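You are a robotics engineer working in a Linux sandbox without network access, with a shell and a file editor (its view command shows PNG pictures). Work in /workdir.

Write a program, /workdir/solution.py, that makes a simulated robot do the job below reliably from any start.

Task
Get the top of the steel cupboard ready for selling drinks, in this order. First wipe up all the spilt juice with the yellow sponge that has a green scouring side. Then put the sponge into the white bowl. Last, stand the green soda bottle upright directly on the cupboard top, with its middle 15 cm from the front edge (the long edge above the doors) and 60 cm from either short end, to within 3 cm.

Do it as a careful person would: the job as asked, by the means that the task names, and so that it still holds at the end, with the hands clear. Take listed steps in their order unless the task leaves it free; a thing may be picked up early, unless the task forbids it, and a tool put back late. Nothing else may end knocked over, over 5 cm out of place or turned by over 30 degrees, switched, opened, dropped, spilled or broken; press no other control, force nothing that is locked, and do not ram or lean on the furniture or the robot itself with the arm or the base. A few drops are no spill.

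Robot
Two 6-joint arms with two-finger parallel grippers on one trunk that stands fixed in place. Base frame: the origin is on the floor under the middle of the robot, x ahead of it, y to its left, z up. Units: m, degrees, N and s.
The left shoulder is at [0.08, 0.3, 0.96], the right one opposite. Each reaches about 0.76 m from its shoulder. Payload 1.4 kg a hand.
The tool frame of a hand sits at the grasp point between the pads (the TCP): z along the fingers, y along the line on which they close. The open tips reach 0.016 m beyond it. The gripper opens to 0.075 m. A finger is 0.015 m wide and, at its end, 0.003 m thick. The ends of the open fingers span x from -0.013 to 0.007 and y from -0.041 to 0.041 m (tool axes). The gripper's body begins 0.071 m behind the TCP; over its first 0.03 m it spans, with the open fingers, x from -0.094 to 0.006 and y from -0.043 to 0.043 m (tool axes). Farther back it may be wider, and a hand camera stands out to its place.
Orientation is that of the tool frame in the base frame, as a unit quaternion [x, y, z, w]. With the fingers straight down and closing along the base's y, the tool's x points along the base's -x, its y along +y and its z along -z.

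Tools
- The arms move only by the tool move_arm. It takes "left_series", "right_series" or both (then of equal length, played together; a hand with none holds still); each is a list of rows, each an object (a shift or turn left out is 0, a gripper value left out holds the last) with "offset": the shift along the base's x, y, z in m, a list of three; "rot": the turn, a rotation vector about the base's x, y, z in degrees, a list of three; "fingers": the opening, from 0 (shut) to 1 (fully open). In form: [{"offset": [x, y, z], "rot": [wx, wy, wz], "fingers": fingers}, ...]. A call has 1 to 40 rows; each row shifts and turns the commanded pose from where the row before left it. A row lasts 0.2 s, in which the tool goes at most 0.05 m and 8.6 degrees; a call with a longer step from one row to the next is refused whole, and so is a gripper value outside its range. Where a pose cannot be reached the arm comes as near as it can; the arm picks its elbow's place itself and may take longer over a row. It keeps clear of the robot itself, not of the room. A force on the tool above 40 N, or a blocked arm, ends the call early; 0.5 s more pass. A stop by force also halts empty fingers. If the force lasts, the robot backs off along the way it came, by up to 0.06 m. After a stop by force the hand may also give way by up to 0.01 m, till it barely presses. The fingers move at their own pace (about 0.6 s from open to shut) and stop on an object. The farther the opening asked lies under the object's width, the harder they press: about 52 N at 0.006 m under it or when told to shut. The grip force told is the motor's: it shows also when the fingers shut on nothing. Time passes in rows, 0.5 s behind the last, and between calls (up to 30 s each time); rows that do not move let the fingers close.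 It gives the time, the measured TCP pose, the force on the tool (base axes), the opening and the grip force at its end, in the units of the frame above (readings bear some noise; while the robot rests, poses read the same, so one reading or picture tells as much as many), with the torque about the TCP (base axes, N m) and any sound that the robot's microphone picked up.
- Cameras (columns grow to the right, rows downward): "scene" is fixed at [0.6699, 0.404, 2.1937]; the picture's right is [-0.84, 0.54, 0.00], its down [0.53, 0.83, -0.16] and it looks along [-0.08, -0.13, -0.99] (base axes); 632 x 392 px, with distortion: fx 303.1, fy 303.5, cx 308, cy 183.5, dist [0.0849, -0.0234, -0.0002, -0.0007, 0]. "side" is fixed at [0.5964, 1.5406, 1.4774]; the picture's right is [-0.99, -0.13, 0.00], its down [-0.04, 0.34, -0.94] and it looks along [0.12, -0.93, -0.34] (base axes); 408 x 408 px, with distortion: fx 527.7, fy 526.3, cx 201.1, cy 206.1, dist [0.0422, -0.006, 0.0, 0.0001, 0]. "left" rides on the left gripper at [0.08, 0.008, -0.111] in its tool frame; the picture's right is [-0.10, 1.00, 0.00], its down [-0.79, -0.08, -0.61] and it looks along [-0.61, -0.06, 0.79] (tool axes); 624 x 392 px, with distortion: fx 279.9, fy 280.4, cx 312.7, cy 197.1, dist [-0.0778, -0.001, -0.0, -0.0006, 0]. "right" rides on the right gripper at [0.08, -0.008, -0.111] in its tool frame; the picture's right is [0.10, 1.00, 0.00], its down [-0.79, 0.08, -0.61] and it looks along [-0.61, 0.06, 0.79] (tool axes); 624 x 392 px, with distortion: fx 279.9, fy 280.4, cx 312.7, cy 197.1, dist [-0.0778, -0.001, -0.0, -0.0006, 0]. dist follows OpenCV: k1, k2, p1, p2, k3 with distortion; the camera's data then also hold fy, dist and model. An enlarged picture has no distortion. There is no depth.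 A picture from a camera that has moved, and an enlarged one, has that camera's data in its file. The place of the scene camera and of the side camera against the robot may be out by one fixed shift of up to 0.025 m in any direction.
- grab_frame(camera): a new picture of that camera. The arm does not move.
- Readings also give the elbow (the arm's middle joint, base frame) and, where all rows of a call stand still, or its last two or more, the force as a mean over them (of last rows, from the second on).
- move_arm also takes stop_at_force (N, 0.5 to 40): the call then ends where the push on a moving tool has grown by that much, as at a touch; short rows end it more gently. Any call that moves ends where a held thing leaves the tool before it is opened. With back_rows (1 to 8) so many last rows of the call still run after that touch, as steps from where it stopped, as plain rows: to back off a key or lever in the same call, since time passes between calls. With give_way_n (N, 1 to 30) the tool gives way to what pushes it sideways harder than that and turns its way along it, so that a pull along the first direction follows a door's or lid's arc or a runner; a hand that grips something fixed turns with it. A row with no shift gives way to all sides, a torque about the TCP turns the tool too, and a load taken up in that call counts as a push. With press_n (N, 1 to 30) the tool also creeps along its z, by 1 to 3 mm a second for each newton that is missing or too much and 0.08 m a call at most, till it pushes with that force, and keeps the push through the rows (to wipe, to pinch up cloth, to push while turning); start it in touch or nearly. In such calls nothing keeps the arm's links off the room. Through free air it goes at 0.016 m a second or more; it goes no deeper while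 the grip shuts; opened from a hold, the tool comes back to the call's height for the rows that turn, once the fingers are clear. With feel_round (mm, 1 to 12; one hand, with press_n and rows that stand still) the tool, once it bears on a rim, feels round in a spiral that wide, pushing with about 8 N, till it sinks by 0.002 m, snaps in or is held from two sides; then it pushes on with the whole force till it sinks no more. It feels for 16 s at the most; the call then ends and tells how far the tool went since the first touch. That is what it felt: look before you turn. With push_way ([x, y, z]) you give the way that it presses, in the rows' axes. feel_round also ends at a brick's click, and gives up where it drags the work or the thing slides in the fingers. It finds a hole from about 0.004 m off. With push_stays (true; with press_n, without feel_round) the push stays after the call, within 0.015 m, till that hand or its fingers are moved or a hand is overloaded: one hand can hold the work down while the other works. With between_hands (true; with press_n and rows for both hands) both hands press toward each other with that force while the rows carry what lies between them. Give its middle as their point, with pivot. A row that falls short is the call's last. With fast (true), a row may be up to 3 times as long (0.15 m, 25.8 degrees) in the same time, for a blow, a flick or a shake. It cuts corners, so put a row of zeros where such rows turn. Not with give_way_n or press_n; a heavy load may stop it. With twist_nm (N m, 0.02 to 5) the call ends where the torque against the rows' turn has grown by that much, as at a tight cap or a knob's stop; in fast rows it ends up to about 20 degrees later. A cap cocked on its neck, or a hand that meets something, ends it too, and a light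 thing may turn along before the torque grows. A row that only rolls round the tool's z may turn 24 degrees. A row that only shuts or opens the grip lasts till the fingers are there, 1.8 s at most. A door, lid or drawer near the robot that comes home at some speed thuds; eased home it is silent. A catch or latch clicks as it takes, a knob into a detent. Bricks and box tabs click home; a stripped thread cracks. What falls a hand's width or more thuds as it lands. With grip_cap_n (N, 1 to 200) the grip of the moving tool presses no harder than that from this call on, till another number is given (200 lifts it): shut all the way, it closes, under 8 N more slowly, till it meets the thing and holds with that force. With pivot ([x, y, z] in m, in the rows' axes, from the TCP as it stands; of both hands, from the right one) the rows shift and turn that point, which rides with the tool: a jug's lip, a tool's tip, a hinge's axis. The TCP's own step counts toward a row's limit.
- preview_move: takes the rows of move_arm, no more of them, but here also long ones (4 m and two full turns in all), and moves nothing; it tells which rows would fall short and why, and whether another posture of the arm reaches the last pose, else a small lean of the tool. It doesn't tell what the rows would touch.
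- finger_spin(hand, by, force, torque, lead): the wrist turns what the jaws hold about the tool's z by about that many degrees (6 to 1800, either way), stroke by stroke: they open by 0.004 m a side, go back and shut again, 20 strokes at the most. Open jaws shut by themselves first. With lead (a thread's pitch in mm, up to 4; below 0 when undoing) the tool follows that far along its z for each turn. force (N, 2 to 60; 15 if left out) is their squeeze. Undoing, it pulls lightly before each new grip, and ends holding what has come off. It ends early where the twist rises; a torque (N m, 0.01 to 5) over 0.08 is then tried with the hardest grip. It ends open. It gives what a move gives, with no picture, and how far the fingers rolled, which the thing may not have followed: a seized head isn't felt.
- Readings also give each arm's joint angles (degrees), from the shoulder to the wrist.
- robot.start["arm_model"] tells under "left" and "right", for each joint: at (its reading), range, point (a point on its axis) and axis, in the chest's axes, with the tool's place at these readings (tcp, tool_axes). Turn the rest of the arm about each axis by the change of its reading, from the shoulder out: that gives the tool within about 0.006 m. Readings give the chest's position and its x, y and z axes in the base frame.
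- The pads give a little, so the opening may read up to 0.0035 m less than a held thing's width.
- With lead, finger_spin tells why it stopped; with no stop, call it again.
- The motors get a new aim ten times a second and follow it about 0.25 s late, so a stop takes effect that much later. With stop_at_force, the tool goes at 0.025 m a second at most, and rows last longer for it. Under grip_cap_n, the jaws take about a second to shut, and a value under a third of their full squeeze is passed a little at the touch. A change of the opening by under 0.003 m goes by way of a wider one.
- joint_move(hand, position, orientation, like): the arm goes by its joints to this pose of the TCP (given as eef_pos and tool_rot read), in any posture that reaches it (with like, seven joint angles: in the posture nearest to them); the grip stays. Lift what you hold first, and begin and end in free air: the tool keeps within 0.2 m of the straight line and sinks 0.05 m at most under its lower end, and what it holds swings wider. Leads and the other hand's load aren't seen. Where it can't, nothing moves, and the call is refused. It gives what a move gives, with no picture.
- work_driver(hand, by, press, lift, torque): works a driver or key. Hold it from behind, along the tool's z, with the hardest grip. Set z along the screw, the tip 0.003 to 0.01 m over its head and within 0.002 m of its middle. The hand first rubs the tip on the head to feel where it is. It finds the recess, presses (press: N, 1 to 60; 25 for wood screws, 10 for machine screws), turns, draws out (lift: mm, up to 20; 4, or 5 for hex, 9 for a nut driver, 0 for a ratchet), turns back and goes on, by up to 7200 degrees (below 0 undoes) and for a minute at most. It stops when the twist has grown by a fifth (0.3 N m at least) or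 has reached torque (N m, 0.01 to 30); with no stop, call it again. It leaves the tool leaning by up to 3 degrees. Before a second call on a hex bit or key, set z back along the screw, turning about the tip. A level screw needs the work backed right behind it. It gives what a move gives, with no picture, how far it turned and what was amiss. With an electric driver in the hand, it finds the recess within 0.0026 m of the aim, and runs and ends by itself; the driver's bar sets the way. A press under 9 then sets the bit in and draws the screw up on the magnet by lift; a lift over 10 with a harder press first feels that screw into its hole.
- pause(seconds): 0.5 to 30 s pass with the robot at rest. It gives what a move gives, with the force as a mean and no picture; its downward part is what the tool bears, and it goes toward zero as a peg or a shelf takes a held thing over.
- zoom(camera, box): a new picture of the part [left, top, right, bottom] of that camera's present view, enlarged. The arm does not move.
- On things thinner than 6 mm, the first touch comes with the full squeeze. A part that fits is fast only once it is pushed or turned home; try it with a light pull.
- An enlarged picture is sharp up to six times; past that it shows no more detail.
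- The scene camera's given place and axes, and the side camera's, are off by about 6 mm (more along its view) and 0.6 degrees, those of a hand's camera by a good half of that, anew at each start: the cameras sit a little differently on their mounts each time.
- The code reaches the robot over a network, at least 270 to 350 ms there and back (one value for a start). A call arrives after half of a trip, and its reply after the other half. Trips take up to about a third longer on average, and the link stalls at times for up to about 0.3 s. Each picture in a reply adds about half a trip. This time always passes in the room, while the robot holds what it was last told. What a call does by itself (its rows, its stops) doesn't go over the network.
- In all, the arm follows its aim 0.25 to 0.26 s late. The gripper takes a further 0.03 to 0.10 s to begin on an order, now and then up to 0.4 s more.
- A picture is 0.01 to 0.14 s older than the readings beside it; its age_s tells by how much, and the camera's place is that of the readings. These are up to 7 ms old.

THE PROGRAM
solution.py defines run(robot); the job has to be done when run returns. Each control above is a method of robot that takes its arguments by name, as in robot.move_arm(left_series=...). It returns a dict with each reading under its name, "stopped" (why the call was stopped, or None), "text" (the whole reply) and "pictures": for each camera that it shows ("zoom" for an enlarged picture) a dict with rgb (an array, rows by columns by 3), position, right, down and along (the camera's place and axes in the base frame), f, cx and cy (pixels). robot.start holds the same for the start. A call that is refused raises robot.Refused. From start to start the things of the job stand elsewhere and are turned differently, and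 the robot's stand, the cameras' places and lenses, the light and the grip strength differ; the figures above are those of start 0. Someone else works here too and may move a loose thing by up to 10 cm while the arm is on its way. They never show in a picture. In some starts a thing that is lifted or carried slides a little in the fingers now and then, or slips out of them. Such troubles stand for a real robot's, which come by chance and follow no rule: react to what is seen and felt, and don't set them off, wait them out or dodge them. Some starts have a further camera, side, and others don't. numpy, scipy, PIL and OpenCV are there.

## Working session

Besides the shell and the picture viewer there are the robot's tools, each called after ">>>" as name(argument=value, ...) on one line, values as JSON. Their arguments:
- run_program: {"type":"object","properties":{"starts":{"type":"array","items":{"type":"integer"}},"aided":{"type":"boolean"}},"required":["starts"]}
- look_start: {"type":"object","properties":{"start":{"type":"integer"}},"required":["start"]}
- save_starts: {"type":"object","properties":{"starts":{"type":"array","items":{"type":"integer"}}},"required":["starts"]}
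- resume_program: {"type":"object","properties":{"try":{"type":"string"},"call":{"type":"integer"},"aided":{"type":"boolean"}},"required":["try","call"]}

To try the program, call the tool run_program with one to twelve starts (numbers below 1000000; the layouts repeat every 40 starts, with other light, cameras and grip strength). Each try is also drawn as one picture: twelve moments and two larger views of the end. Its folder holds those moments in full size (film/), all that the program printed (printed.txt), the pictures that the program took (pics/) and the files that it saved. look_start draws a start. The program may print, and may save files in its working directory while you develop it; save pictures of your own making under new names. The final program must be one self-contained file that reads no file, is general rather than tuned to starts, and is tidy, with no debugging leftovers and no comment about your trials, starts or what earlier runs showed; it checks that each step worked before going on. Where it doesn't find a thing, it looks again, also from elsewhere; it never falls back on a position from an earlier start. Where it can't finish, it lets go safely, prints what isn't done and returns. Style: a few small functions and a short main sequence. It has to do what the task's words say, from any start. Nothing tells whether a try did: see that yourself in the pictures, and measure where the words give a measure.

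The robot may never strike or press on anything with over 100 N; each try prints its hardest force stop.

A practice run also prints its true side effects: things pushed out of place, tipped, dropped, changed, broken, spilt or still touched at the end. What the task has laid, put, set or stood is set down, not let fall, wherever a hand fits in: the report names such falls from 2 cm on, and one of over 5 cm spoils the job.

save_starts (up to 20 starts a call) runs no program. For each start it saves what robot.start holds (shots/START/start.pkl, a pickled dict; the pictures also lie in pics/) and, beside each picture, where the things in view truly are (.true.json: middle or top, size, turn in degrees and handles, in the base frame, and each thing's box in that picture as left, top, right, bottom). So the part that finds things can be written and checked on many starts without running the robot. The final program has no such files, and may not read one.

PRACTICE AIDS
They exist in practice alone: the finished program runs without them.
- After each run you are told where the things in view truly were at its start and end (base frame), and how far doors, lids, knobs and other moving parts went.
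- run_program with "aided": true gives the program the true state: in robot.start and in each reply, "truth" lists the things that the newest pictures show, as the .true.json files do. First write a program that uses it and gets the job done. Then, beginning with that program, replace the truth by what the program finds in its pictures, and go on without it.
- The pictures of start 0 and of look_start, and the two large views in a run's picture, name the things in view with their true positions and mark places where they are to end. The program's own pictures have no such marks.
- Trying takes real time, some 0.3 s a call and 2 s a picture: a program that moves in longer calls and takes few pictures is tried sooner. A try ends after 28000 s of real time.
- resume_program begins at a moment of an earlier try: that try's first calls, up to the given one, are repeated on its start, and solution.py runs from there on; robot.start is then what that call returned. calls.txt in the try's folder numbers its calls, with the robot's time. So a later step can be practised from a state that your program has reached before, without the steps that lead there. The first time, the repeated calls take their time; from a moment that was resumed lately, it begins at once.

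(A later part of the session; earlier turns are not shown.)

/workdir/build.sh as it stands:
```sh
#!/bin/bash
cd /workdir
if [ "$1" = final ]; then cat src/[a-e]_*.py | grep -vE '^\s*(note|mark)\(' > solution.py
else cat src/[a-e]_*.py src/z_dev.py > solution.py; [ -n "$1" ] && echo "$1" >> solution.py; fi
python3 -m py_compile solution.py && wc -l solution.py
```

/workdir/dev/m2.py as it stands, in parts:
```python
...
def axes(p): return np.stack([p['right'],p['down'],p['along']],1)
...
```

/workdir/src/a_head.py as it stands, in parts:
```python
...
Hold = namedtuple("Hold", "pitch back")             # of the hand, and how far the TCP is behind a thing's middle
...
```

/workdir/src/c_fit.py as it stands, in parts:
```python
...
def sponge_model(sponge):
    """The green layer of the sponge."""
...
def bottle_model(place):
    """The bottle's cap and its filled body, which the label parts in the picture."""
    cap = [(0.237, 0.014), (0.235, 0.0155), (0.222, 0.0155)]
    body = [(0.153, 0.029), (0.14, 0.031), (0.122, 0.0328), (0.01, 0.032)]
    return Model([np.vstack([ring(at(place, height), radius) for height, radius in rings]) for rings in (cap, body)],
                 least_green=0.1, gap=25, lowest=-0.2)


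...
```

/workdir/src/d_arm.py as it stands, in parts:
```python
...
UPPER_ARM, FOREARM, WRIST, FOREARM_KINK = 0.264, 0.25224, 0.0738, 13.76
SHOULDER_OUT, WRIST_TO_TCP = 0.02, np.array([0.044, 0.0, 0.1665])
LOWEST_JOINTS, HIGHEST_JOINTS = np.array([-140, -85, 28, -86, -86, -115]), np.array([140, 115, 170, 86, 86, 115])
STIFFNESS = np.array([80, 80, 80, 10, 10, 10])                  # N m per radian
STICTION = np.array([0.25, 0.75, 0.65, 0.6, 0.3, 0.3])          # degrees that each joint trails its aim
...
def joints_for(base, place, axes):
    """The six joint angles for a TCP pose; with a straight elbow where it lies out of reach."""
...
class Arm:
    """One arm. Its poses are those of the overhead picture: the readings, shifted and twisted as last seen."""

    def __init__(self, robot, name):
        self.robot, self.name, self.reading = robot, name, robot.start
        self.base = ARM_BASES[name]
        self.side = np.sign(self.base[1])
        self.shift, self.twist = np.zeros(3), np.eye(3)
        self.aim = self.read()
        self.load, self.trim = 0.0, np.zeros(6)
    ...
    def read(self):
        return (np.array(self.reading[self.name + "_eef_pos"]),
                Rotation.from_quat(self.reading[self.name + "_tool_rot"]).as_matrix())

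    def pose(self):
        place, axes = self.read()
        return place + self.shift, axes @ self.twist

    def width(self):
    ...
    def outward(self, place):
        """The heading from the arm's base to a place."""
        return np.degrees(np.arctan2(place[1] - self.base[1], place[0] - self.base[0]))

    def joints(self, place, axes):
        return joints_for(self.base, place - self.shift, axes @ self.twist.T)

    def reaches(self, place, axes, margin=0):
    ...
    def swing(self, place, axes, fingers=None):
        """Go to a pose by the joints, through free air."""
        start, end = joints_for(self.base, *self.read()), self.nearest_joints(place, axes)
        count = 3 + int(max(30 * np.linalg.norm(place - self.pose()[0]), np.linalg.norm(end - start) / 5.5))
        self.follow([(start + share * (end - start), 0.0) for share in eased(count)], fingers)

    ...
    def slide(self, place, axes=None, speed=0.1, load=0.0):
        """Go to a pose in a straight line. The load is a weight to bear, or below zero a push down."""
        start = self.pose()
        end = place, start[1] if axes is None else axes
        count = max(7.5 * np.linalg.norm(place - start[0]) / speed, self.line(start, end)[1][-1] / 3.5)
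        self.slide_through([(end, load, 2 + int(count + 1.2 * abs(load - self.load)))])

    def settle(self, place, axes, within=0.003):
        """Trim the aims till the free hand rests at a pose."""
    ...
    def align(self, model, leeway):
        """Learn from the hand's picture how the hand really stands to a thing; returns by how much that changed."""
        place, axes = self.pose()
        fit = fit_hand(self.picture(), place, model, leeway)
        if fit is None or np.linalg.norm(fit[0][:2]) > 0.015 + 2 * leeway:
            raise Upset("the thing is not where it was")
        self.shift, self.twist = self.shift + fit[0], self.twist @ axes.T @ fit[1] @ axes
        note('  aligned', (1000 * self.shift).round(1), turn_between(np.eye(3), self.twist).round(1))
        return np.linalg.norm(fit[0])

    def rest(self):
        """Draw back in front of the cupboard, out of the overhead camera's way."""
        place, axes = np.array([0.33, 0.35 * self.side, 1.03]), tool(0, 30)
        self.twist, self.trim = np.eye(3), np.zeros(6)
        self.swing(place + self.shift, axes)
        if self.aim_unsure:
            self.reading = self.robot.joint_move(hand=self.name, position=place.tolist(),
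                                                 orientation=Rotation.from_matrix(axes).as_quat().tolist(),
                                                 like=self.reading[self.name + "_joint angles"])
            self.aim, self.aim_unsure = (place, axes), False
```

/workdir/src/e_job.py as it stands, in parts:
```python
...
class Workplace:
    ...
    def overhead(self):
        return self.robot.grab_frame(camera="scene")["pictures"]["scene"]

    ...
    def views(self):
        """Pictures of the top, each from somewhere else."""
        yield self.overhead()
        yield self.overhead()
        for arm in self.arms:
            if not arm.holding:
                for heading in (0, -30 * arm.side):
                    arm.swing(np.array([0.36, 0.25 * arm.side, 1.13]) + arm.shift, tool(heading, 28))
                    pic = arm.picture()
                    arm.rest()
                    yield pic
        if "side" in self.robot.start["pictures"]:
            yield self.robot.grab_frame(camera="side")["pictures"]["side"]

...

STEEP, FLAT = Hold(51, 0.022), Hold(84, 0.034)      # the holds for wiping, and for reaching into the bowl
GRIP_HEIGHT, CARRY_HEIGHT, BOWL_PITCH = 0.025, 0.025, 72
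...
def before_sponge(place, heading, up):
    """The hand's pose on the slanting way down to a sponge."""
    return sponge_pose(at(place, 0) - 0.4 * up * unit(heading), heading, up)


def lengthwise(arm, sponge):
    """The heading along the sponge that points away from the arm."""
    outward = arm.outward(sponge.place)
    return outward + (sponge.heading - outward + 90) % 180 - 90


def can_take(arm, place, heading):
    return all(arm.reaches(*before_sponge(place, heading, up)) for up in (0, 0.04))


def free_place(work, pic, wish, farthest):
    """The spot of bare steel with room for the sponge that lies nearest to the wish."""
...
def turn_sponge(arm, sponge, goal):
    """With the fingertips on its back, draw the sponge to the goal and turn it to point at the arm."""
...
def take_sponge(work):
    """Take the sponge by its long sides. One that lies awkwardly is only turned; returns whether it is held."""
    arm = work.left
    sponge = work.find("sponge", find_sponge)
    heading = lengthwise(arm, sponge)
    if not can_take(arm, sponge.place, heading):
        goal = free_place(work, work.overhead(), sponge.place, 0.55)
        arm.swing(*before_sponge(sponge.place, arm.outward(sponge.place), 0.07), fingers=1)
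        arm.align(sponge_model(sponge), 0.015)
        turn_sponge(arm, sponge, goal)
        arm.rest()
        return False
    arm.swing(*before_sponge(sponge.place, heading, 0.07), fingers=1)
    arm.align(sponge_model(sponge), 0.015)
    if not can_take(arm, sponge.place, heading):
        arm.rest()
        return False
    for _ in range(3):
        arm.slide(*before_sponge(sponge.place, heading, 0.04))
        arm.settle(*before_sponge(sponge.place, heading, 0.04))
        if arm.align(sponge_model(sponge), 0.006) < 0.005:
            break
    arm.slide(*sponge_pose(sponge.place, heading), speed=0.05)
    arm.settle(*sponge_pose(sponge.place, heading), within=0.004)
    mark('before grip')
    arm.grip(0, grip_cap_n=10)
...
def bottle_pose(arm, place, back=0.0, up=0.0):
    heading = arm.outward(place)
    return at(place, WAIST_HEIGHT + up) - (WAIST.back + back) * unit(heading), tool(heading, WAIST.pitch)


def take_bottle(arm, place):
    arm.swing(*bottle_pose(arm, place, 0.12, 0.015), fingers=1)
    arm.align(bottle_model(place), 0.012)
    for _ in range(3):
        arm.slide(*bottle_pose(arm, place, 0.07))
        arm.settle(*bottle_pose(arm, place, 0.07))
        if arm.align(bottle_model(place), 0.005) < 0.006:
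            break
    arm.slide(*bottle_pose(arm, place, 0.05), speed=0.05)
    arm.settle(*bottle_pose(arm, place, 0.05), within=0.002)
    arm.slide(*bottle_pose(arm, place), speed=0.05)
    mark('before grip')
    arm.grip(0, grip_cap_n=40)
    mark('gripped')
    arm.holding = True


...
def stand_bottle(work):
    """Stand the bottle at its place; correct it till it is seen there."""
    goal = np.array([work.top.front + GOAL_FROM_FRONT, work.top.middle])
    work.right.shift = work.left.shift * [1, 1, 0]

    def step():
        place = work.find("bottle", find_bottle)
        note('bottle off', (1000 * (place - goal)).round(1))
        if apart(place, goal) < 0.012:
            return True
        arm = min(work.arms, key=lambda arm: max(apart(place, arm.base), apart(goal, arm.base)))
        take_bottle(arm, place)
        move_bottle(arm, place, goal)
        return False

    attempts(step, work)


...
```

```bash
cd /workdir; cat src/b_vision.py src/c_fit.py; ls runs | tail -20; cat dev/show.sh; cat dev/sheet.py
```

```text
# ---------------------------------------------------------------- pictures

def lens(pic):
    matrix = np.array([[pic["f"], 0, pic["cx"]], [0, pic.get("fy", pic["f"]), pic["cy"]], [0, 0, 1]])
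    return matrix, np.asarray(pic.get("dist", np.zeros(5)), float)


def camera_axes(pic):
    return np.column_stack([pic["right"], pic["down"], pic["along"]])


def project(pic, points):
    """Pixels of base-frame points; far off the picture for those that the lens cannot see."""
    matrix, (k1, k2, p1, p2, k3) = lens(pic)
    x, y, z = np.moveaxis((points - pic["position"]) @ camera_axes(pic), -1, 0)
    seen = np.hypot(x, y) < 1.9 * z
    x, y = x / np.where(seen, z, 1), y / np.where(seen, z, 1)
    r2 = x * x + y * y
    grow = 1 + r2 * (k1 + r2 * (k2 + r2 * k3))
    u = x * grow + 2 * p1 * x * y + p2 * (r2 + 2 * x * x)
    v = y * grow + 2 * p2 * x * y + p1 * (r2 + 2 * y * y)
    pixels = np.stack([u, v], -1) * np.diag(matrix)[:2] + matrix[:2, 2]
    return np.where(seen[..., None], pixels, -1e4)


def tints(rgb, ground):
    """Redness, blueness and brightness of each pixel against the plain ground among the marked pixels."""
    logs = np.log(rgb.astype(np.float32) + 4)
    red, blue, bright = logs[..., 0] - logs[..., 1], logs[..., 2] - logs[..., 1], logs[..., 1]
    ground = ground & (bright > 3.9) & (red > -0.1) & (red < 0.45) & (blue > -0.4) & (blue < 0.05)
    if ground.sum() < 200:
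        return red - 0.12, blue + 0.12, bright - 5.0
    return tuple(layer - np.median(layer[ground]) for layer in (red, blue, bright))


def greenness(red, blue):
    return np.minimum(-red, 0.1 - blue)


def sponge_colours(plan):
    return (greenness(plan.red, plan.blue) > 0.2) | (plan.blue < -0.55)


def blobs(mask, least):
    """The connected parts of a mask that have at least so many pixels."""
    labels, _ = ndimage.label(mask)
    sizes = np.bincount(labels.ravel())
    return [labels == k for k in np.flatnonzero(sizes >= least) if k]


class Plan:
    """A picture redrawn as a plan of one level plane: rows run along x, columns along y."""

    def __init__(self, pic, height, centre, half, step=0.002):
        self.step = step
        half = np.broadcast_to(half, 2)
        self.x, self.y = np.meshgrid(*(centre[k] + np.arange(-half[k], half[k], step) for k in (0, 1)),
                                     indexing="ij")
        pixels = project(pic, np.dstack([self.x, self.y, np.full_like(self.x, TOP + height)]))
        self.seen = ((pixels >= 1) & (pixels <= np.array(pic["rgb"].shape[1::-1]) - 2)).all(-1)
        u, v = np.moveaxis(pixels.astype(np.float32), -1, 0)
        smooth = cv2.GaussianBlur(pic["rgb"], (0, 0), 0.7)
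        rgb = cv2.remap(smooth, u, v, cv2.INTER_LINEAR, borderMode=cv2.BORDER_REPLICATE)
        inner = self.within(centre, min(half.min(), 0.2))
        self.red, self.blue, self.bright = tints(rgb, self.seen & inner)

    def cells(self, length):
        return max(1, int(round(length / self.step)))

    def within(self, place, radius):
        return np.hypot(self.x - place[0], self.y - place[1]) <= radius

    def on(self, top, margin):
        return (self.seen & (self.x > top.front + margin) & (self.x < top.front + TOP_DEPTH - margin)
                & (abs(self.y - top.middle) < TOP_LENGTH / 2 - margin))

    def grown(self, mask, length):
        return ndimage.distance_transform_edt(~mask) * self.step <= length if mask.any() else mask

    def points(self, mask):
        return np.column_stack([self.x[mask], self.y[mask]])

    def peak(self, score):
        k = np.unravel_index(np.argmax(score), score.shape)
        return np.array([self.x[k], self.y[k]]), score[k]

    def offsets(self, radius):
        line = np.arange(-self.cells(radius), self.cells(radius) + 1) * self.step
        return np.meshgrid(line, line, indexing="ij")


def plan_of_top(pic, height, top):
    return Plan(pic, height, (top.front + 0.18, top.middle), (0.33, 0.62))


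# ---------------------------------------------------------------- finding things

def edge_strength(plan, axis):
    """How clearly bare steel begins at each cell, going along an axis: -1 to 1."""
    steelness = plan.bright - 2 * plan.red
    slope = ndimage.gaussian_filter(steelness, 1.5, order=(1 - axis, axis))
    return np.tanh(slope / 0.05) * ndimage.binary_erosion(plan.seen, iterations=4)


def front_edge(plan):
    """The x of the front edge (or None), and for each y how surely the edge runs there and may run there."""
    xs, ys = plan.x[:, 0], plan.y[0]
    steel_behind = np.roll(plan.bright > -0.8, -plan.cells(0.008), 0)
    rises = edge_strength(plan, 0) * steel_behind
    rows = rises[:, abs(ys - ys.mean()) < 0.3].mean(1) * (xs < xs.mean())
    if rows.max() < 0.3:
        return None, None, None
    band = abs(xs - xs[rows.argmax()]) < 0.009
    front = np.average(xs, weights=np.maximum(rows - 0.8 * rows.max(), 0) * band)
    sure = ndimage.uniform_filter1d(rises, 7, axis=1)[band].max(0)
    hidden = ~plan.seen | ((plan.bright < -0.6) & (plan.red < 0.02))
    return front, sure, np.maximum(sure, hidden[band].mean(0) > 0.3)


def find_top(pic):
    """The cupboard top, by its front edge and the ends at which that stops."""
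    plan = Plan(pic, 0, (0.70, 0.1), (0.40, 0.9))
    xs, ys = plan.x[:, 0], plan.y[0]
    front, sure, maybe = front_edge(plan)
    if front is None:
        return None
    across = edge_strength(plan, 1)
    near, whole = (across[(xs > front + 0.005) & (xs < front + depth)] for depth in (0.2, TOP_DEPTH - 0.05))
    span = np.r_[np.zeros(plan.cells(0.06) + 1), np.ones(plan.cells(0.06))] / plan.cells(0.06)

    def ends(way):
        corner = np.convolve(sure, span[::way], "same") - np.convolve(maybe, span[::-way], "same")
        return np.maximum(corner, 0) * abs(near).mean(0) + np.maximum(-way * whole.mean(0), 0)

    left, right = ends(1), ends(-1)
    covered = 4 * plan.step * np.cumsum(sure - 0.3 * (maybe < 1))
    misfit = 0.5 * ((ys[:, None] - ys - TOP_LENGTH) / 0.05) ** 2
    pairs = (left + covered)[:, None] + right - covered - misfit
    i, j = np.unravel_index(pairs.argmax(), pairs.shape)
    weights = np.clip([left[i], right[j]], 0.12, 0.3) - 0.12
    if not weights.any():
        return None
    return Top(front, np.average([ys[i] - TOP_LENGTH / 2, ys[j] + TOP_LENGTH / 2], weights=weights))


def rectangle(points):
    """Middle, length, width and heading of the smallest rectangle round some points."""
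    middle, (length, width), heading = cv2.minAreaRect((1000 * points).astype(np.float32))
    if length < width:
        length, width, heading = width, length, heading + 90
    return np.array(middle) / 1000, length / 1000, width / 1000, heading


def find_sponge(pic, top):
    """The sponge, by the size of its green side."""
    plan = plan_of_top(pic, SPONGE_HEIGHT - 0.003, top)
    for blob in blobs((greenness(plan.red, plan.blue) > 0.2) & plan.on(top, -0.04), 600):
        place, length, width, heading = rectangle(plan.points(blob))
        filled = blob.sum() * plan.step ** 2 / (length * width)
        if abs(length - SPONGE_LENGTH) < 0.012 and abs(width - SPONGE_WIDTH) < 0.012 and filled > 0.85:
            return Sponge(place, heading)
    return None


def find_bowl(pic, top, near=None):
    """The middle of the bowl: a circle of its rim's size, white inside where nothing hides it."""
    def mean_over(layer, weights):
        return signal.fftconvolve(layer, weights / abs(weights).sum(), "same").real

    plan = plan_of_top(pic, BOWL_HEIGHT, top)
    hiding = ndimage.binary_opening(sponge_colours(plan) | (plan.bright < -0.8), iterations=2)
    clear = plan.seen & ~plan.grown(hiding, 0.009)
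    slope = sum(way * ndimage.gaussian_filter(plan.bright, 0.8, order=order)
                for way, order in ((1, (1, 0)), (1j, (0, 1))))
    edges = slope ** 2 / (abs(slope) ** 2 + 0.015 ** 2) * clear
    dx, dy = plan.offsets(BOWL_RADIUS + 0.01)
    rim = np.exp(-0.5 * ((np.hypot(dx, dy) - BOWL_RADIUS) / 0.0025) ** 2)
    inside = (abs(np.hypot(dx, dy) - BOWL_RADIUS + 0.01) < 0.004) * 1.0
    roundness = mean_over(edges, rim * np.exp(-2j * np.arctan2(dy, dx))) / np.maximum(mean_over(clear * 1.0, rim), 0.7)
    coloured = clear & ((abs(plan.red) > 0.13) | (abs(plan.blue) > 0.13))
    region = plan.within(ARM_BASES["left"], 0.9) if near is None else plan.within(near, 0.115)
    place, score = plan.peak(roundness * (mean_over(coloured * 1.0, inside) < 0.5) * plan.on(top, 0) * region)
    note('bowl score', round(score, 2))
    return place if score > 0.25 else None


def find_bottle(pic, top):
    """The place of the upright bottle, by its round, bright green cap."""
    plan = plan_of_top(pic, BOTTLE_HEIGHT, top)
    green = np.clip(greenness(plan.red, plan.blue) / 0.4, 0, 1) * np.clip(np.exp(plan.bright) / 0.5, 0, 1)
    radius = np.hypot(*plan.offsets(0.03))
    disc, around = radius < CAP_RADIUS - 0.002, (radius > CAP_RADIUS + 0.003) & (radius < 0.027)
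    score = signal.fftconvolve(green * plan.seen, disc / disc.sum() - around / around.sum(), "same")
    place, best = plan.peak(score * plan.on(top, 0))
    return place if best > 0.5 else None


def juice_mask(plan, top):
    """Cells that are more orange than the steel round them, away from yellow and green things."""
    orange = plan.red - plan.blue
    coarse = ndimage.median_filter(orange[::plan.cells(0.01), ::plan.cells(0.01)], 17, mode="reflect")
    excess = orange - np.clip(cv2.resize(coarse, orange.shape[::-1]), -0.1, 0.15)
    others = (plan.blue < -0.55) | (greenness(plan.red, plan.blue) > 0.15) | (plan.bright < -0.9)
    return ((excess > 0.13) & (plan.red > 0.03) & (plan.blue < -0.05) & (plan.bright > -0.65)
            & plan.on(top, 0.008) & ~plan.grown(others, 0.008))


def find_juice(pic, top):
    """Points all over the spill."""
    plan = plan_of_top(pic, 0, top)
    mask = ndimage.binary_opening(juice_mask(plan, top), iterations=2)
    orange = plan.red - plan.blue

    def contrast(blob):
        return (orange[blob].mean() - np.percentile(orange[plan.grown(blob, 0.012) & ~blob], 75)) * blob.sum() ** 0.5

    parts = blobs(mask, 100)
    return plan.points(max(parts, key=contrast)) if parts else None




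# ---------------------------------------------------------------- the hand camera against known shapes

COMPASS = np.array([unit(a)[:2] for a in range(0, 360, 15)])


def sponge_model(sponge):
    """The green layer of the sponge."""
    ways = np.array([unit(a)[:2] for a in range(5, 360, 10)])
    flat = np.sign(ways) * [SPONGE_LENGTH / 2 - 0.0045, SPONGE_WIDTH / 2 - 0.0045] + 0.006 * ways
    flat = flat @ [unit(sponge.heading), unit(sponge.heading + 90)]
    layer = np.vstack([flat + at(sponge.place, SPONGE_HEIGHT - depth) for depth in (0, 0.008)])
    return Model([layer], least_green=0.25, gap=1, lowest=-1.1)


def bottle_model(place):
    """The bottle's cap and its filled body, which the label parts in the picture."""
    cap = [(0.237, 0.014), (0.235, 0.0155), (0.222, 0.0155)]
    body = [(0.153, 0.029), (0.14, 0.031), (0.122, 0.0328), (0.01, 0.032)]
    return Model([np.vstack([ring(at(place, height), radius) for height, radius in rings]) for rings in (cap, body)],
                 least_green=0.1, gap=25, lowest=-0.2)


def green_outlines(pic, model):
    smooth = cv2.GaussianBlur(pic["rgb"], (0, 0), 0.7)
    red, blue, _ = tints(smooth, smooth[..., 1] > 70)
    green = (red + blue < -0.2) & (red < -model.least_green) & (smooth[..., 1] > 20)
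    green = ndimage.binary_opening(green, np.ones((3, 3))).astype(np.uint8)
    joined = cv2.morphologyEx(green, cv2.MORPH_CLOSE, np.ones((model.gap, model.gap), np.uint8))
    outlines, _ = cv2.findContours(joined, cv2.RETR_EXTERNAL, cv2.CHAIN_APPROX_NONE)
    return [outline[:, 0] for outline in outlines if len(outline) > 40]


def matching_outline(pic, outlines, shape):
    """The outline that is most like a shape in place and size, or None."""
    def extent(pixels):
        hull = cv2.convexHull(np.clip(pixels, 0, pic["rgb"].shape[1::-1]).astype(np.float32))[:, 0]
        return (hull.min(0) + hull.max(0)) / 2, np.log(cv2.contourArea(hull) + 1)

    middle, size = extent(project(pic, shape))
    costs = [np.sum(((m - middle) / 70) ** 2) + ((s - size) / 0.6) ** 2 for m, s in map(extent, outlines)]
    return outlines[np.argmin(costs)] if costs and min(costs) < 4 else None


def fit_hand(pic, tcp, model, leeway):
    """The shift and the twist about the TCP with which the camera would see the shapes as it does, or None.

    Each shape is compared by how far it reaches across the picture in all directions.
    """
    outlines = green_outlines(pic, model)
    upward = camera_axes(pic)[2, :2] / np.linalg.norm(camera_axes(pic)[2, :2])
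    seen = []
    for shape in model.shapes:
        outline = matching_outline(pic, outlines, shape)
        if outline is None:
            return None
        reach = cv2.undistortPoints(outline[:, None].astype(float), *lens(pic))[:, 0] @ COMPASS.T * pic["f"]
        at_border = ((outline < 4) | (outline > np.array(pic["rgb"].shape[1::-1]) - 5)).any(1)
        clear = (reach.max(0) > reach[at_border].max(0, initial=-1e4) + 1.5) & (COMPASS @ upward > model.lowest)
        seen.append((shape, COMPASS[clear], reach.max(0)[clear] + 0.5))

    def misfit(change):
        twist = Rotation.from_rotvec(change[3:], degrees=True).as_matrix()
        eye, axes = tcp + change[:3] + twist @ (pic["position"] - tcp), twist @ camera_axes(pic)
        views = [((shape - eye) @ axes, ways, reach) for shape, ways, reach in seen]
        return np.concatenate([(view[:, :2] / view[:, 2:] @ ways.T).max(0) * pic["f"] - reach
                               for view, ways, reach in views])

    if sum(len(reach) for _, _, reach in seen) < 10:
        return None
    doubt, change = np.array([leeway, leeway, 0.012, 2.5, 2.5, 2.5]), np.zeros(6)
    for tolerance in (30, 5, 1):
        change = optimize.least_squares(lambda x: np.r_[np.arcsinh(misfit(x) / tolerance) * tolerance, x / doubt],
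                                        change, x_scale=doubt).x
    note('fit', (change * [1000, 1000, 1000, 1, 1, 1]).round(1), 'n', len(misfit(change)), 'med', np.median(abs(misfit(change))).round(2))
    if np.median(abs(misfit(change))) > 2.5:
        return None
    return change[:3], Rotation.from_rotvec(change[3:], degrees=True).as_matrix()
015_start7
015_start9
016_start1
017_start1
017_start3
017_start5
017_start8
018_start1
019_start1
020_start5
021_start5
022_start1
022_start15
022_start19
022_start23
022_start3
022_start5
023_start23
023_start3
023_start5
#!/bin/bash
# show.sh run pattern-from [lines]
sed -n "/$2/,\$p" /workdir/runs/$1/out.txt | grep -v '^bowl score' | cut -c1-${4:-190} | head -${3:-40}
import sys
from common import *
# usage: sheet.py rundir cams ncol height [first last]
L=pickle.load(open(sys.argv[1]+'/log.pkl','rb'));cams=sys.argv[2].split(',');n=int(sys.argv[3]);H=int(sys.argv[4]);ims=[]
for e in L:
    if e[0]=='pic' and e[4] in cams:
        im=list(e[1]['pictures'].values())[0]['rgb']
        if e[4] in('left','right'): im=im[::-1,::-1]
        ims.append(im)
if len(sys.argv)>5: ims=ims[int(sys.argv[5]):int(sys.argv[6])]
W=max(int(i.shape[1]*H/i.shape[0]) for i in ims);W=min(W,int(H*1.6));o=[]
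for k,i in enumerate(ims):
    f=min(H/i.shape[0],W/i.shape[1]);i=cv2.resize(i,None,fx=f,fy=f,interpolation=cv2.INTER_AREA)[:H,:W];c=np.zeros((H,W,3),np.uint8);c[:i.shape[0],:i.shape[1]]=i;cv2.putText(c,str(k),(3,16),0,0.6,(0,255,255),2);o.append(c)
save('/workdir/dev/v.png',grid(o,n))
```

```bash
cd /workdir; cp -r src src_bak2; cat > dev/ed.py <<'EOF'
def sub(path, old, new):
    p='/workdir/src/'+path; s=open(p).read()
    assert s.count(old)==1, (path, old[:60], s.count(old))
    open(p,'w').write(s.replace(old,new))
EOF
cd dev; python3 - <<'EOF'
from ed import sub
sub('d_arm.py','''SHOULDER_OUT, WRIST_TO_TCP = 0.02, np.array([0.044, 0.0, 0.1665])
''','''SHOULDER_OUT, WRIST_TO_TCP = 0.02, np.array([0.044, 0.0, 0.1665])
HAND_LEVER = WRIST_TO_TCP + [0, 0, WRIST]
''')
sub('d_arm.py','''the readings, shifted and twisted as last seen."""''','''the readings, shifted and twisted at the wrist."""''')
sub('d_arm.py','''        return place + self.shift, axes @ self.twist
''','''        return place + self.shift + (axes @ self.twist - axes) @ HAND_LEVER, axes @ self.twist
''')
sub('d_arm.py','''        return joints_for(self.base, place - self.shift, axes @ self.twist.T)
''','''        read_axes = axes @ self.twist.T
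        return joints_for(self.base, place - self.shift + (read_axes - axes) @ HAND_LEVER, read_axes)
''')
sub('d_arm.py','''        self.shift, self.twist = self.shift + fit[0], self.twist @ axes.T @ fit[1] @ axes
''','''        self.twist = self.twist @ axes.T @ fit[1] @ axes
        self.shift = self.shift + place + fit[0] - self.pose()[0]
''')
sub('d_arm.py','''        self.twist, self.trim = np.eye(3), np.zeros(6)
        self.swing(place + self.shift, axes)
''','''        self.shift, self.twist, self.trim = np.zeros(3), np.eye(3), np.zeros(6)
        self.swing(place, axes)
''')
sub('e_job.py','''1.13]) + arm.shift, tool''','''1.13]), tool''')
sub('e_job.py','''    work.right.shift = work.left.shift * [1, 1, 0]
''','')
sub('e_job.py','Hold(84, 0.034)','Hold(84, 0.024)')
sub('e_job.py','''    heading = lengthwise(arm, sponge)
    if not can_take(arm, sponge.place, heading):
        goal = free_place(work, work.overhead(), sponge.place, 0.55)
        arm.swing(*before_sponge(sponge.place, arm.outward(sponge.place), 0.07), fingers=1)
        arm.align(sponge_model(sponge), 0.015)
        turn_sponge(arm, sponge, goal)
        arm.rest()
        return False
    arm.swing(*before_sponge(sponge.place, heading, 0.07), fingers=1)
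    arm.align(sponge_model(sponge), 0.015)
    if not can_take(arm, sponge.place, heading):
        arm.rest()
        return False
''','''    heading, nearer = lengthwise(arm, sponge), free_place(work, work.overhead(), sponge.place, 0.55)
    handy = can_take(arm, sponge.place, heading)
    arm.swing(*before_sponge(sponge.place, heading if handy else arm.outward(sponge.place), 0.07), fingers=1)
    arm.align(sponge_model(sponge), 0.015)
    if not (handy and can_take(arm, sponge.place, heading)):
        turn_sponge(arm, sponge, nearer)
        arm.rest()
        return False
''')
sub('e_job.py','''    arm.swing(*bottle_pose(arm, place, 0.12, 0.015), fingers=1)
    arm.align(bottle_model(place), 0.012)
    for _ in range(3):
        arm.slide(*bottle_pose(arm, place, 0.07))
        arm.settle(*bottle_pose(arm, place, 0.07))
''','''    arm.swing(*bottle_pose(arm, place, 0.13, 0.04), fingers=1)
    arm.align(bottle_model(place), 0.015)
    for _ in range(3):
        arm.slide(*bottle_pose(arm, place, 0.09, 0.035))
        arm.settle(*bottle_pose(arm, place, 0.09, 0.035))
''')
sub('e_job.py','''0.05), within=0.002)''','''0.05))''')
print('ok')
EOF
cd ..; ./build.sh "SNAP=('in bowl','flat','borne','unloaded')"
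```

```text
ok
1022 solution.py
```

>>> run_program(starts=[3,5,23,1], aided=true)

```text
start 3: the program ran to its end; ended at 154 s after 71 calls; force stops 0; side effects: none; picture: runs/024_start3/film.png
truly, at the start (base frame, m): sponge middle [0.519, 0.215, 0.916]; cereal bowl middle [0.779, 0.161, 0.934], turned -95.0 degrees; soda bottle middle [0.57, -0.2, 1.02], turned 0.0 degrees; steel cupboard top top [0.742, 0.05, 0.9], turned -90.0 degrees; plastic plate middle [0.57, -0.2, 0.906], turned 0.0 degrees; dish cloth middle [0.651, 0.469, 0.901]; lid middle [0.57, -0.2, 1.132], turned 0.0 degrees; urn tap lever middle [0.703, -0.33, 1.073], turned to 0.0 degrees (shut 0.0, open 60.0); urn heat dial middle [0.75, -0.27, 0.951], turned to 180.0 degrees (shut 180.0, open 0.0); left steel cupboard sliding door middle [0.492, 0.316, 0.528], slid to 0.0 (shut 0.0, open 0.44); right steel cupboard sliding door middle [0.514, -0.216, 0.528], slid to 0.0 (shut 0.0, open 0.44)
truly, at the end (base frame, m): sponge middle [0.774, 0.162, 0.941]; cereal bowl middle [0.777, 0.161, 0.934], turned -90.0 degrees; soda bottle middle [0.59, 0.049, 1.016], turned 23.0 degrees; steel cupboard top top [0.742, 0.05, 0.9], turned -90.0 degrees; plastic plate middle [0.57, -0.2, 0.906], turned 0.0 degrees; dish cloth middle [0.651, 0.469, 0.901]; urn tap lever middle [0.703, -0.33, 1.073], turned to 0.0 degrees (shut 0.0, open 60.0); lid middle [0.59, 0.049, 1.128], turned 23.0 degrees; urn heat dial middle [0.75, -0.27, 0.951], turned to 180.0 degrees (shut 180.0, open 0.0)
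truly, parts that move: urn tap lever turns from 0 (shut) to 60 (open) degrees: 0 at the start, 0 to 0 on the way, 0 at the end; urn heat dial turns from 180 (shut) to 0 (open) degrees: 180 at the start, 180 to 180 on the way, 180 at the end; left steel cupboard sliding door slides from 0 (shut) to 440 (open) mm: 0 at the start, 0 to 0 on the way, 0 at the end; right steel cupboard sliding door slides from 0 (shut) to 440 (open) mm: 0 at the start, 0 to 0 on the way, 0 at the end; lunch box clip turns from 0 (shut) to 95 (open) degrees: 0 at the start, 0 to 0 on the way, 0 at the end; lunch box lid turns from 0 (shut) to 105 (open) degrees: -0 at the start, -0 to -0 on the way, -0 at the end
The job is done.

start 5: the program ran to its end; ended at 250 s after 113 calls; force stops 0; side effects: soda tipped; plastic plate was pushed out of place; picture: runs/024_start5/film.png
truly, at the start (base frame, m): sponge middle [0.522, 0.316, 0.916]; cereal bowl middle [0.752, 0.089, 0.934], turned 1.0 degrees; soda bottle middle [0.57, -0.15, 1.02], turned 0.0 degrees; steel cupboard top top [0.742, 0.1, 0.9], turned -90.0 degrees; plastic plate middle [0.57, -0.15, 0.906], turned 0.0 degrees; lid middle [0.57, -0.15, 1.132], turned 0.0 degrees; urn tap lever middle [0.703, -0.28, 1.073], turned to 0.0 degrees (shut 0.0, open 60.0); dish cloth middle [0.651, 0.519, 0.901]; urn heat dial middle [0.75, -0.22, 0.951], turned to 180.0 degrees (shut 180.0, open 0.0); right steel cupboard sliding door middle [0.514, -0.166, 0.528], slid to 0.0 (shut 0.0, open 0.44)
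truly, at the end (base frame, m): sponge middle [0.75, 0.088, 0.941]; cereal bowl middle [0.751, 0.089, 0.934], turned 2.0 degrees; soda bottle middle [0.688, -0.017, 0.933], turned 46.0 degrees; urn tap lever middle [0.703, -0.28, 1.073], turned to 0.0 degrees (shut 0.0, open 60.0); dish cloth middle [0.651, 0.519, 0.901]; plastic plate middle [0.595, 0.062, 0.917], turned -4.0 degrees
truly, parts that move: urn tap lever turns from 0 (shut) to 60 (open) degrees: 0 at the start, 0 to 0 on the way, 0 at the end; urn heat dial turns from 180 (shut) to 0 (open) degrees: 180 at the start, 180 to 180 on the way, 180 at the end; right steel cupboard sliding door slides from 0 (shut) to 440 (open) mm: 0 at the start, 0 to 0 on the way, 0 at the end; lunch box clip turns from 0 (shut) to 95 (open) degrees: 0 at the start, 0 to 0 on the way, 0 at the end; left steel cupboard sliding door slides from 0 (shut) to 440 (open) mm: 0 at the start, 0 to 0 on the way, 0 at the end; lunch box lid turns from 0 (shut) to 105 (open) degrees: -0 at the start, -0 to -0 on the way, -0 at the end
Trying again: the fingers are empty
Trying again: the thing is not where it was
Trying again: the thing is not where it was
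Trying again: the thing is not where it was
Trying again: the thing is not where it was
Not done: standing the bottle at its place (it did not work in several attempts).

start 23: the program ran to its end; ended at 134 s after 64 calls; force stops 0; side effects: sponge was let fall 5 cm into its place; picture: runs/024_start23/film.png
truly, at the start (base frame, m): sponge middle [0.551, 0.113, 0.916]; cereal bowl middle [0.758, -0.045, 0.934], turned 79.0 degrees; soda bottle middle [0.57, -0.25, 1.02], turned 0.0 degrees; steel cupboard top top [0.742, 0.0, 0.9], turned -90.0 degrees; plastic plate middle [0.57, -0.25, 0.906], turned 0.0 degrees; dish cloth middle [0.651, 0.419, 0.901]; lid middle [0.57, -0.25, 1.132], turned 0.0 degrees; urn heat dial middle [0.75, -0.32, 0.951], turned to 180.0 degrees (shut 180.0, open 0.0); urn tap lever middle [0.703, -0.38, 1.073], turned to 0.0 degrees (shut 0.0, open 60.0); left steel cupboard sliding door middle [0.492, 0.266, 0.528], slid to 0.0 (shut 0.0, open 0.44); right steel cupboard sliding door middle [0.514, -0.266, 0.528], slid to 0.0 (shut 0.0, open 0.44)
truly, at the end (base frame, m): sponge middle [0.651, 0.005, 0.943]; cereal bowl middle [0.758, -0.045, 0.934], turned 79.0 degrees; soda bottle middle [0.57, -0.25, 1.02], turned 0.0 degrees; steel cupboard top top [0.742, 0.0, 0.9], turned -90.0 degrees; lid middle [0.57, -0.25, 1.132], turned 0.0 degrees; plastic plate middle [0.57, -0.25, 0.906], turned 0.0 degrees; dish cloth middle [0.651, 0.419, 0.901]; urn tap lever middle [0.703, -0.38, 1.073], turned to 0.0 degrees (shut 0.0, open 60.0); urn heat dial middle [0.75, -0.32, 0.951], turned to 180.0 degrees (shut 180.0, open 0.0)
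truly, parts that move: urn heat dial turns from 180 (shut) to 0 (open) degrees: 180 at the start, 180 to 180 on the way, 180 at the end; urn tap lever turns from 0 (shut) to 60 (open) degrees: 0 at the start, 0 to 0 on the way, 0 at the end; left steel cupboard sliding door slides from 0 (shut) to 440 (open) mm: 0 at the start, 0 to 0 on the way, 0 at the end; right steel cupboard sliding door slides from 0 (shut) to 440 (open) mm: 0 at the start, 0 to 0 on the way, 0 at the end; lunch box clip turns from 0 (shut) to 95 (open) degrees: 0 at the start, 0 to 0 on the way, 0 at the end; lunch box lid turns from 0 (shut) to 105 (open) degrees: -0 at the start, -0 to -0 on the way, -0 at the end
Trying again: the place is out of reach
Not done: putting the sponge into the bowl; standing the bottle at its place (I cannot find the sponge).

start 1: the program ran to its end; ended at 183 s after 83 calls; force stops 0; side effects: plastic plate was pushed out of place; picture: runs/024_start1/film.png
truly, at the start (base frame, m): sponge middle [0.55, 0.343, 0.916]; cereal bowl middle [0.828, 0.263, 0.934], turned 2.0 degrees; soda bottle middle [0.62, -0.1, 1.02], turned 0.0 degrees; steel cupboard top top [0.792, 0.15, 0.9], turned -90.0 degrees; plastic plate middle [0.62, -0.1, 0.906], turned 0.0 degrees; lid middle [0.62, -0.1, 1.132], turned 0.0 degrees; urn tap lever middle [0.753, -0.23, 1.073], turned to 0.0 degrees (shut 0.0, open 60.0); dish cloth middle [0.701, 0.569, 0.901]; urn heat dial middle [0.8, -0.17, 0.951], turned to 180.0 degrees (shut 180.0, open 0.0); right steel cupboard sliding door middle [0.564, -0.116, 0.528], slid to 0.0 (shut 0.0, open 0.44)
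truly, at the end (base frame, m): sponge middle [0.814, 0.263, 0.944]; cereal bowl middle [0.826, 0.264, 0.934], turned 1.0 degrees; soda bottle middle [0.653, 0.139, 1.018], turned 25.0 degrees; steel cupboard top top [0.792, 0.15, 0.9], turned -90.0 degrees; lid middle [0.655, 0.146, 1.13], turned 25.0 degrees; plastic plate middle [0.623, 0.042, 0.924], turned -16.0 degrees; urn tap lever middle [0.753, -0.23, 1.073], turned to 0.0 degrees (shut 0.0, open 60.0)
truly, parts that move: urn tap lever turns from 0 (shut) to 60 (open) degrees: 0 at the start, 0 to 0 on the way, 0 at the end; urn heat dial turns from 180 (shut) to 0 (open) degrees: 180 at the start, 180 to 180 on the way, 180 at the end; right steel cupboard sliding door slides from 0 (shut) to 440 (open) mm: 0 at the start, 0 to 0 on the way, 0 at the end; lunch box clip turns from 0 (shut) to 95 (open) degrees: 0 at the start, 0 to 0 on the way, 0 at the end; left steel cupboard sliding door slides from 0 (shut) to 440 (open) mm: 0 at the start, 0 to 0 on the way, 0 at the end; lunch box lid turns from 0 (shut) to 105 (open) degrees: -0 at the start, -0 to -0 on the way, -0 at the end
The job is done.
```

```bash
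cd /workdir; dev/show.sh 024_start5 'found bottle' 40 200; echo; dev/show.sh 024_start1 'found bottle' 50 200
```

```text
found bottle [ 0.5665 -0.162 ]
bottle off [ -20. -256.]
  move right rows 19 load 0.0 at [ 0.4476 -0.1944  1.029 ] err [-1.2 -0.3  4. ] dq [-0.1 -0.7  0.2 -0.2 -0.1  0. ] w 0.075
fit [-4.1 -8.3 -0.  -2.   1.8 -0.4] n 26 med 0.35
  aligned [-1.4 -3.1  8.6] [ 0.8  2.2 -1.3]
  move right rows 6 load 0.0 at [ 0.4882 -0.1837  1.0197] err [ 0.8 -0.1 -0.3] dq [ 0.   0.2 -0.2  0.1  0.1  0. ] w 0.075
fit [-3.8 -0.8 -2.  -0.   0.8  0.1] n 26 med 0.32
  aligned [-3.5 -4.4  9.7] [ 0.6  3.  -1.2]
  move right rows 10 load 0.0 at [ 0.5266 -0.1719  0.9842] err [ 0.7  1.1 -0.8] dq [ 0.1  0.2 -0.4  0.5  0.1  0.1] w 0.075
  move right rows 9 load 0.0 at [ 0.5745 -0.16    0.9834] err [ 0.4 -0.1 -1.6] dq [-0.1  0.2 -0.2  0.3 -0.4 -0. ] w 0.075
MARK before grip t 123.6 call 59 sponge [0.749, 0.087, 0.941] yaw 160 | soda b [0.57, -0.15, 1.02] foot 0.904 | cereal [0.75, 0.089, 0.934]
MARK gripped t 125.3 call 60 sponge [0.749, 0.087, 0.941] yaw 160 | soda b [0.57, -0.151, 1.02] foot 0.904 | cereal [0.75, 0.089, 0.934]
  move right rows 16 load 5.1 at [ 0.5766 -0.158   1.012 ] err [2.1 1.7 7.1] dq [ 0.1 -0.1 -0.2 -1.2  0.1  0.3] w 0.0573
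MARK borne t 129.4 call 61 sponge [0.749, 0.087, 0.941] yaw 160 | soda b [0.568, -0.153, 1.023] tilt 1 foot 0.906 | cereal [0.75, 0.089, 0.934]
  move right rows 28 load 5.1 at [0.596  0.1013 1.016 ] err [ 2.5  2.1 23.3] dq [-0.1 -1.  -0.4 -2.1 -0.3  0. ] w 0.0573
MARK borne t 136.4 call 63 sponge [0.749, 0.087, 0.941] yaw 160 | soda b [0.588, 0.101, 1.024] tilt 3 foot 0.905 | cereal [0.75, 0.089, 0.934]
  move right rows 12 load 0.0 at [0.5965 0.1027 1.0127] err [ 2.7  3.3 32.1] dq [ 0.1 -1.5 -0.2 -3.3  0.1 -0.1] w 0.0573
MARK unloaded t 140.2 call 65 sponge [0.749, 0.087, 0.941] yaw 160 | soda b [0.589, 0.102, 1.024] tilt 5 foot 0.904 | cereal [0.75, 0.089, 0.934]
MARK open t 143.7 call 68 sponge [0.749, 0.087, 0.941] yaw 160 | soda b [0.591, 0.092, 1.022] tilt 8 foot 0.901 | cereal [0.75, 0.089, 0.934]
  move right rows 14 load 0.0 at [0.5123 0.0362 0.9786] err [-0.6 -1.3 -3.4] dq [-0.1  0.1  0.2  0.3 -0.1 -0.2] w 0.0748
MARK back t 147.4 call 69 sponge [0.749, 0.087, 0.941] yaw 160 | soda b [0.594, 0.092, 1.022] tilt 7 foot 0.901 | cereal [0.75, 0.089, 0.934]
  move right rows 23 load 0.0 at [ 0.3301 -0.3504  1.0345] err [ 0.1 -0.4  4.5] dq [-0.1 -0.5 -0.5  0.2 -0.1 -0.2] w 0.0748
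found bottle [0.5845 0.07  ]
bottle off [ -2. -24.]
  move left rows 19 load 0.0 at [0.4728 0.1198 1.0197] err [ 0.   0.8 -5.3] dq [0.1 0.5 0.1 0.2 0.  0.1] w 0.0744
fit [-24.  -10.2  19.   -8.9   2.6  -0.9] n 26 med 0.27
  aligned [-18.    8.5  12.7] [ 3.2 -1.2 -8.7]
  move left rows 7 load 0.0 at [0.5107 0.1034 1.0204] err [1.3 0.4 0.4] dq [ 0.1  0.2 -0.2 -0.   0.1  0.1] w 0.0744
fit [-5.4 -1.3 -3.9 -0.3 -0.  -1.1] n 26 med 0.27
  aligned [-21.6  11.7   8.2] [ 4.3 -1.4 -8.7]
  move left rows 2 load 0.0 at [0.51   0.1017 1.0189] err [ 0.8 -1.3 -1. ] dq [-0.   0.3 -0.2 -0.2  0.2  0.2] w 0.0744
fit [-0.1  2.1 -0.2  0.1  0.3  0.5] n 27 med 0.37
  aligned [-21.9  11.8   9.4] [ 3.9 -1.1 -8.8]
  move left rows 9 load 0.0 at [0.5473 0.0852 0.9862] err [ 1.3 -1.7  1.2] dq [-0.2  0.2 -0.6  0.3 -0.2 -0. ] w 0.0745
!! {'stopped': None, 't': 168.8, "left joints allow a turn about the tool's z of": [110.0, -120.0], 'heard': 'thud'} sponge [0.749, 0.087, 0.941] yaw 160 | soda b [0.684, -0.022, 0.936] tilt 99 foot 0
  move left rows 9 load 0.0 at [0.591  0.0651 0.9829] err [-0.5 -1.8 -2.2] dq [ 0.1  0.2 -0.   0.1  1.   0. ] w 0.0744
MARK before grip t 168.8 call 79 sponge [0.749, 0.087, 0.941] yaw 160 | soda b [0.684, -0.022, 0.936] tilt 99 foot 0.874 | cereal [0.75, 0.089, 0.934]
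MARK gripped t 171.8 call 80 sponge [0.75, 0.088, 0.941] yaw 159 | soda b [0.688, -0.017, 0.933] tilt 94 foot 0.885 | cereal [0.751, 0.089, 0.934]
Trying again: the fingers are empty
  move left rows 8 load 0.0 at [0.6012 0.0613 1.0583] err [-1.2  0.  -6.2] dq [-0.   0.2  0.5  0.1  0.  -0.1] w 0.0

found bottle [ 0.6209 -0.109 ]
bottle off [ -28. -248.]
  move left rows 20 load 0.0 at [ 0.5238 -0.037   1.0262] err [1.5 0.1 1.2] dq [ 0.1  0.2 -0.5  0.5 -0.2 -0.1] w 0.0747
fit [  7.   -0.7 -18.4   1.8   5.8   0.1] n 28 med 0.27
  aligned [18.1 -4.4  3.1] [ 0.4  5.7 -1.9]
  move left rows 4 load 0.0 at [ 0.5552 -0.0604  1.019 ] err [ 0.6  0.3 -1. ] dq [ 0.   0.1 -0.1  0.1 -0.1 -0.1] w 0.0747
fit [-2.6  1.  -1.1  0.2  0.5 -0.4] n 26 med 0.33
  aligned [17.2 -2.7  3.9] [ 0.8  6.2 -2. ]
  move left rows 10 load 0.0 at [ 0.5871 -0.0852  0.987 ] err [ 0.1 -0.9  2. ] dq [ 0.  -0.  -0.2  0.1  0.2 -0.2] w 0.0747
  move left rows 9 load 0.0 at [ 0.6284 -0.1118  0.9855] err [1.  1.9 0.5] dq [ 0.1 -0.1  0.1 -0.  -0.2  0.2] w 0.0747
MARK before grip t 153.4 call 71 sponge [0.814, 0.263, 0.944] yaw 177 | soda b [0.62, -0.1, 1.02] foot 0.904 | cereal [0.826, 0.264, 0.934]
MARK gripped t 155.2 call 72 sponge [0.814, 0.263, 0.944] yaw 177 | soda b [0.62, -0.1, 1.02] foot 0.904 | cereal [0.826, 0.264, 0.934]
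  move left rows 16 load 5.1 at [ 0.6281 -0.1164  1.0054] err [ 0.5 -2.4  0.5] dq [-0.1  0.3  0.2 -1.3  0.  -0.1] w 0.0568
MARK borne t 159.2 call 73 sponge [0.814, 0.263, 0.944] yaw 177 | soda b [0.62, -0.102, 1.035] tilt 1 foot 0.918 | cereal [0.826, 0.264, 0.934]
  move left rows 27 load 5.1 at [0.662  0.1314 1.0208] err [ 3.5 -4.9 28.5] dq [-0.2 -0.9 -0.8 -3.   0.6 -0.5] w 0.0576
MARK borne t 166.0 call 75 sponge [0.814, 0.263, 0.944] yaw 177 | soda b [0.644, 0.14, 1.018] tilt 6 foot 0.898 | cereal [0.826, 0.264, 0.934]
  move left rows 12 load 0.0 at [0.6637 0.1309 1.0173] err [ 4.6 -5.1 37.1] dq [-0.1 -1.3 -0.9 -4.1  0.8 -0.7] w 0.0576
MARK unloaded t 169.9 call 77 sponge [0.814, 0.263, 0.944] yaw 177 | soda b [0.645, 0.14, 1.018] tilt 5 foot 0.899 | cereal [0.826, 0.264, 0.934]
MARK open t 173.2 call 80 sponge [0.814, 0.263, 0.944] yaw 177 | soda b [0.654, 0.139, 1.018] tilt 4 foot 0.899 | cereal [0.826, 0.264, 0.934]
  move left rows 14 load 0.0 at [0.5604 0.1614 0.9815] err [ 0.1  0.3 -2.6] dq [-0.1  0.2 -0.1  0.5 -0.4  0.3] w 0.0748
MARK back t 176.9 call 81 sponge [0.814, 0.263, 0.944] yaw 177 | soda b [0.653, 0.139, 1.018] tilt 4 foot 0.899 | cereal [0.826, 0.264, 0.934]
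  move left rows 22 load 0.0 at [0.3286 0.3504 1.0311] err [-1.4  0.4  1.1] dq [ 0.1 -0.3 -0.1  0.3 -0.1  0.1] w 0.0748
found bottle [0.6589 0.135 ]
bottle off [10. -4.]
The job is done.
MARK end t 182.1 call 83 sponge [0.814, 0.263, 0.944] yaw 177 | soda b [0.653, 0.139, 1.018] tilt 4 foot 0.899 | cereal [0.826, 0.264, 0.934]
```

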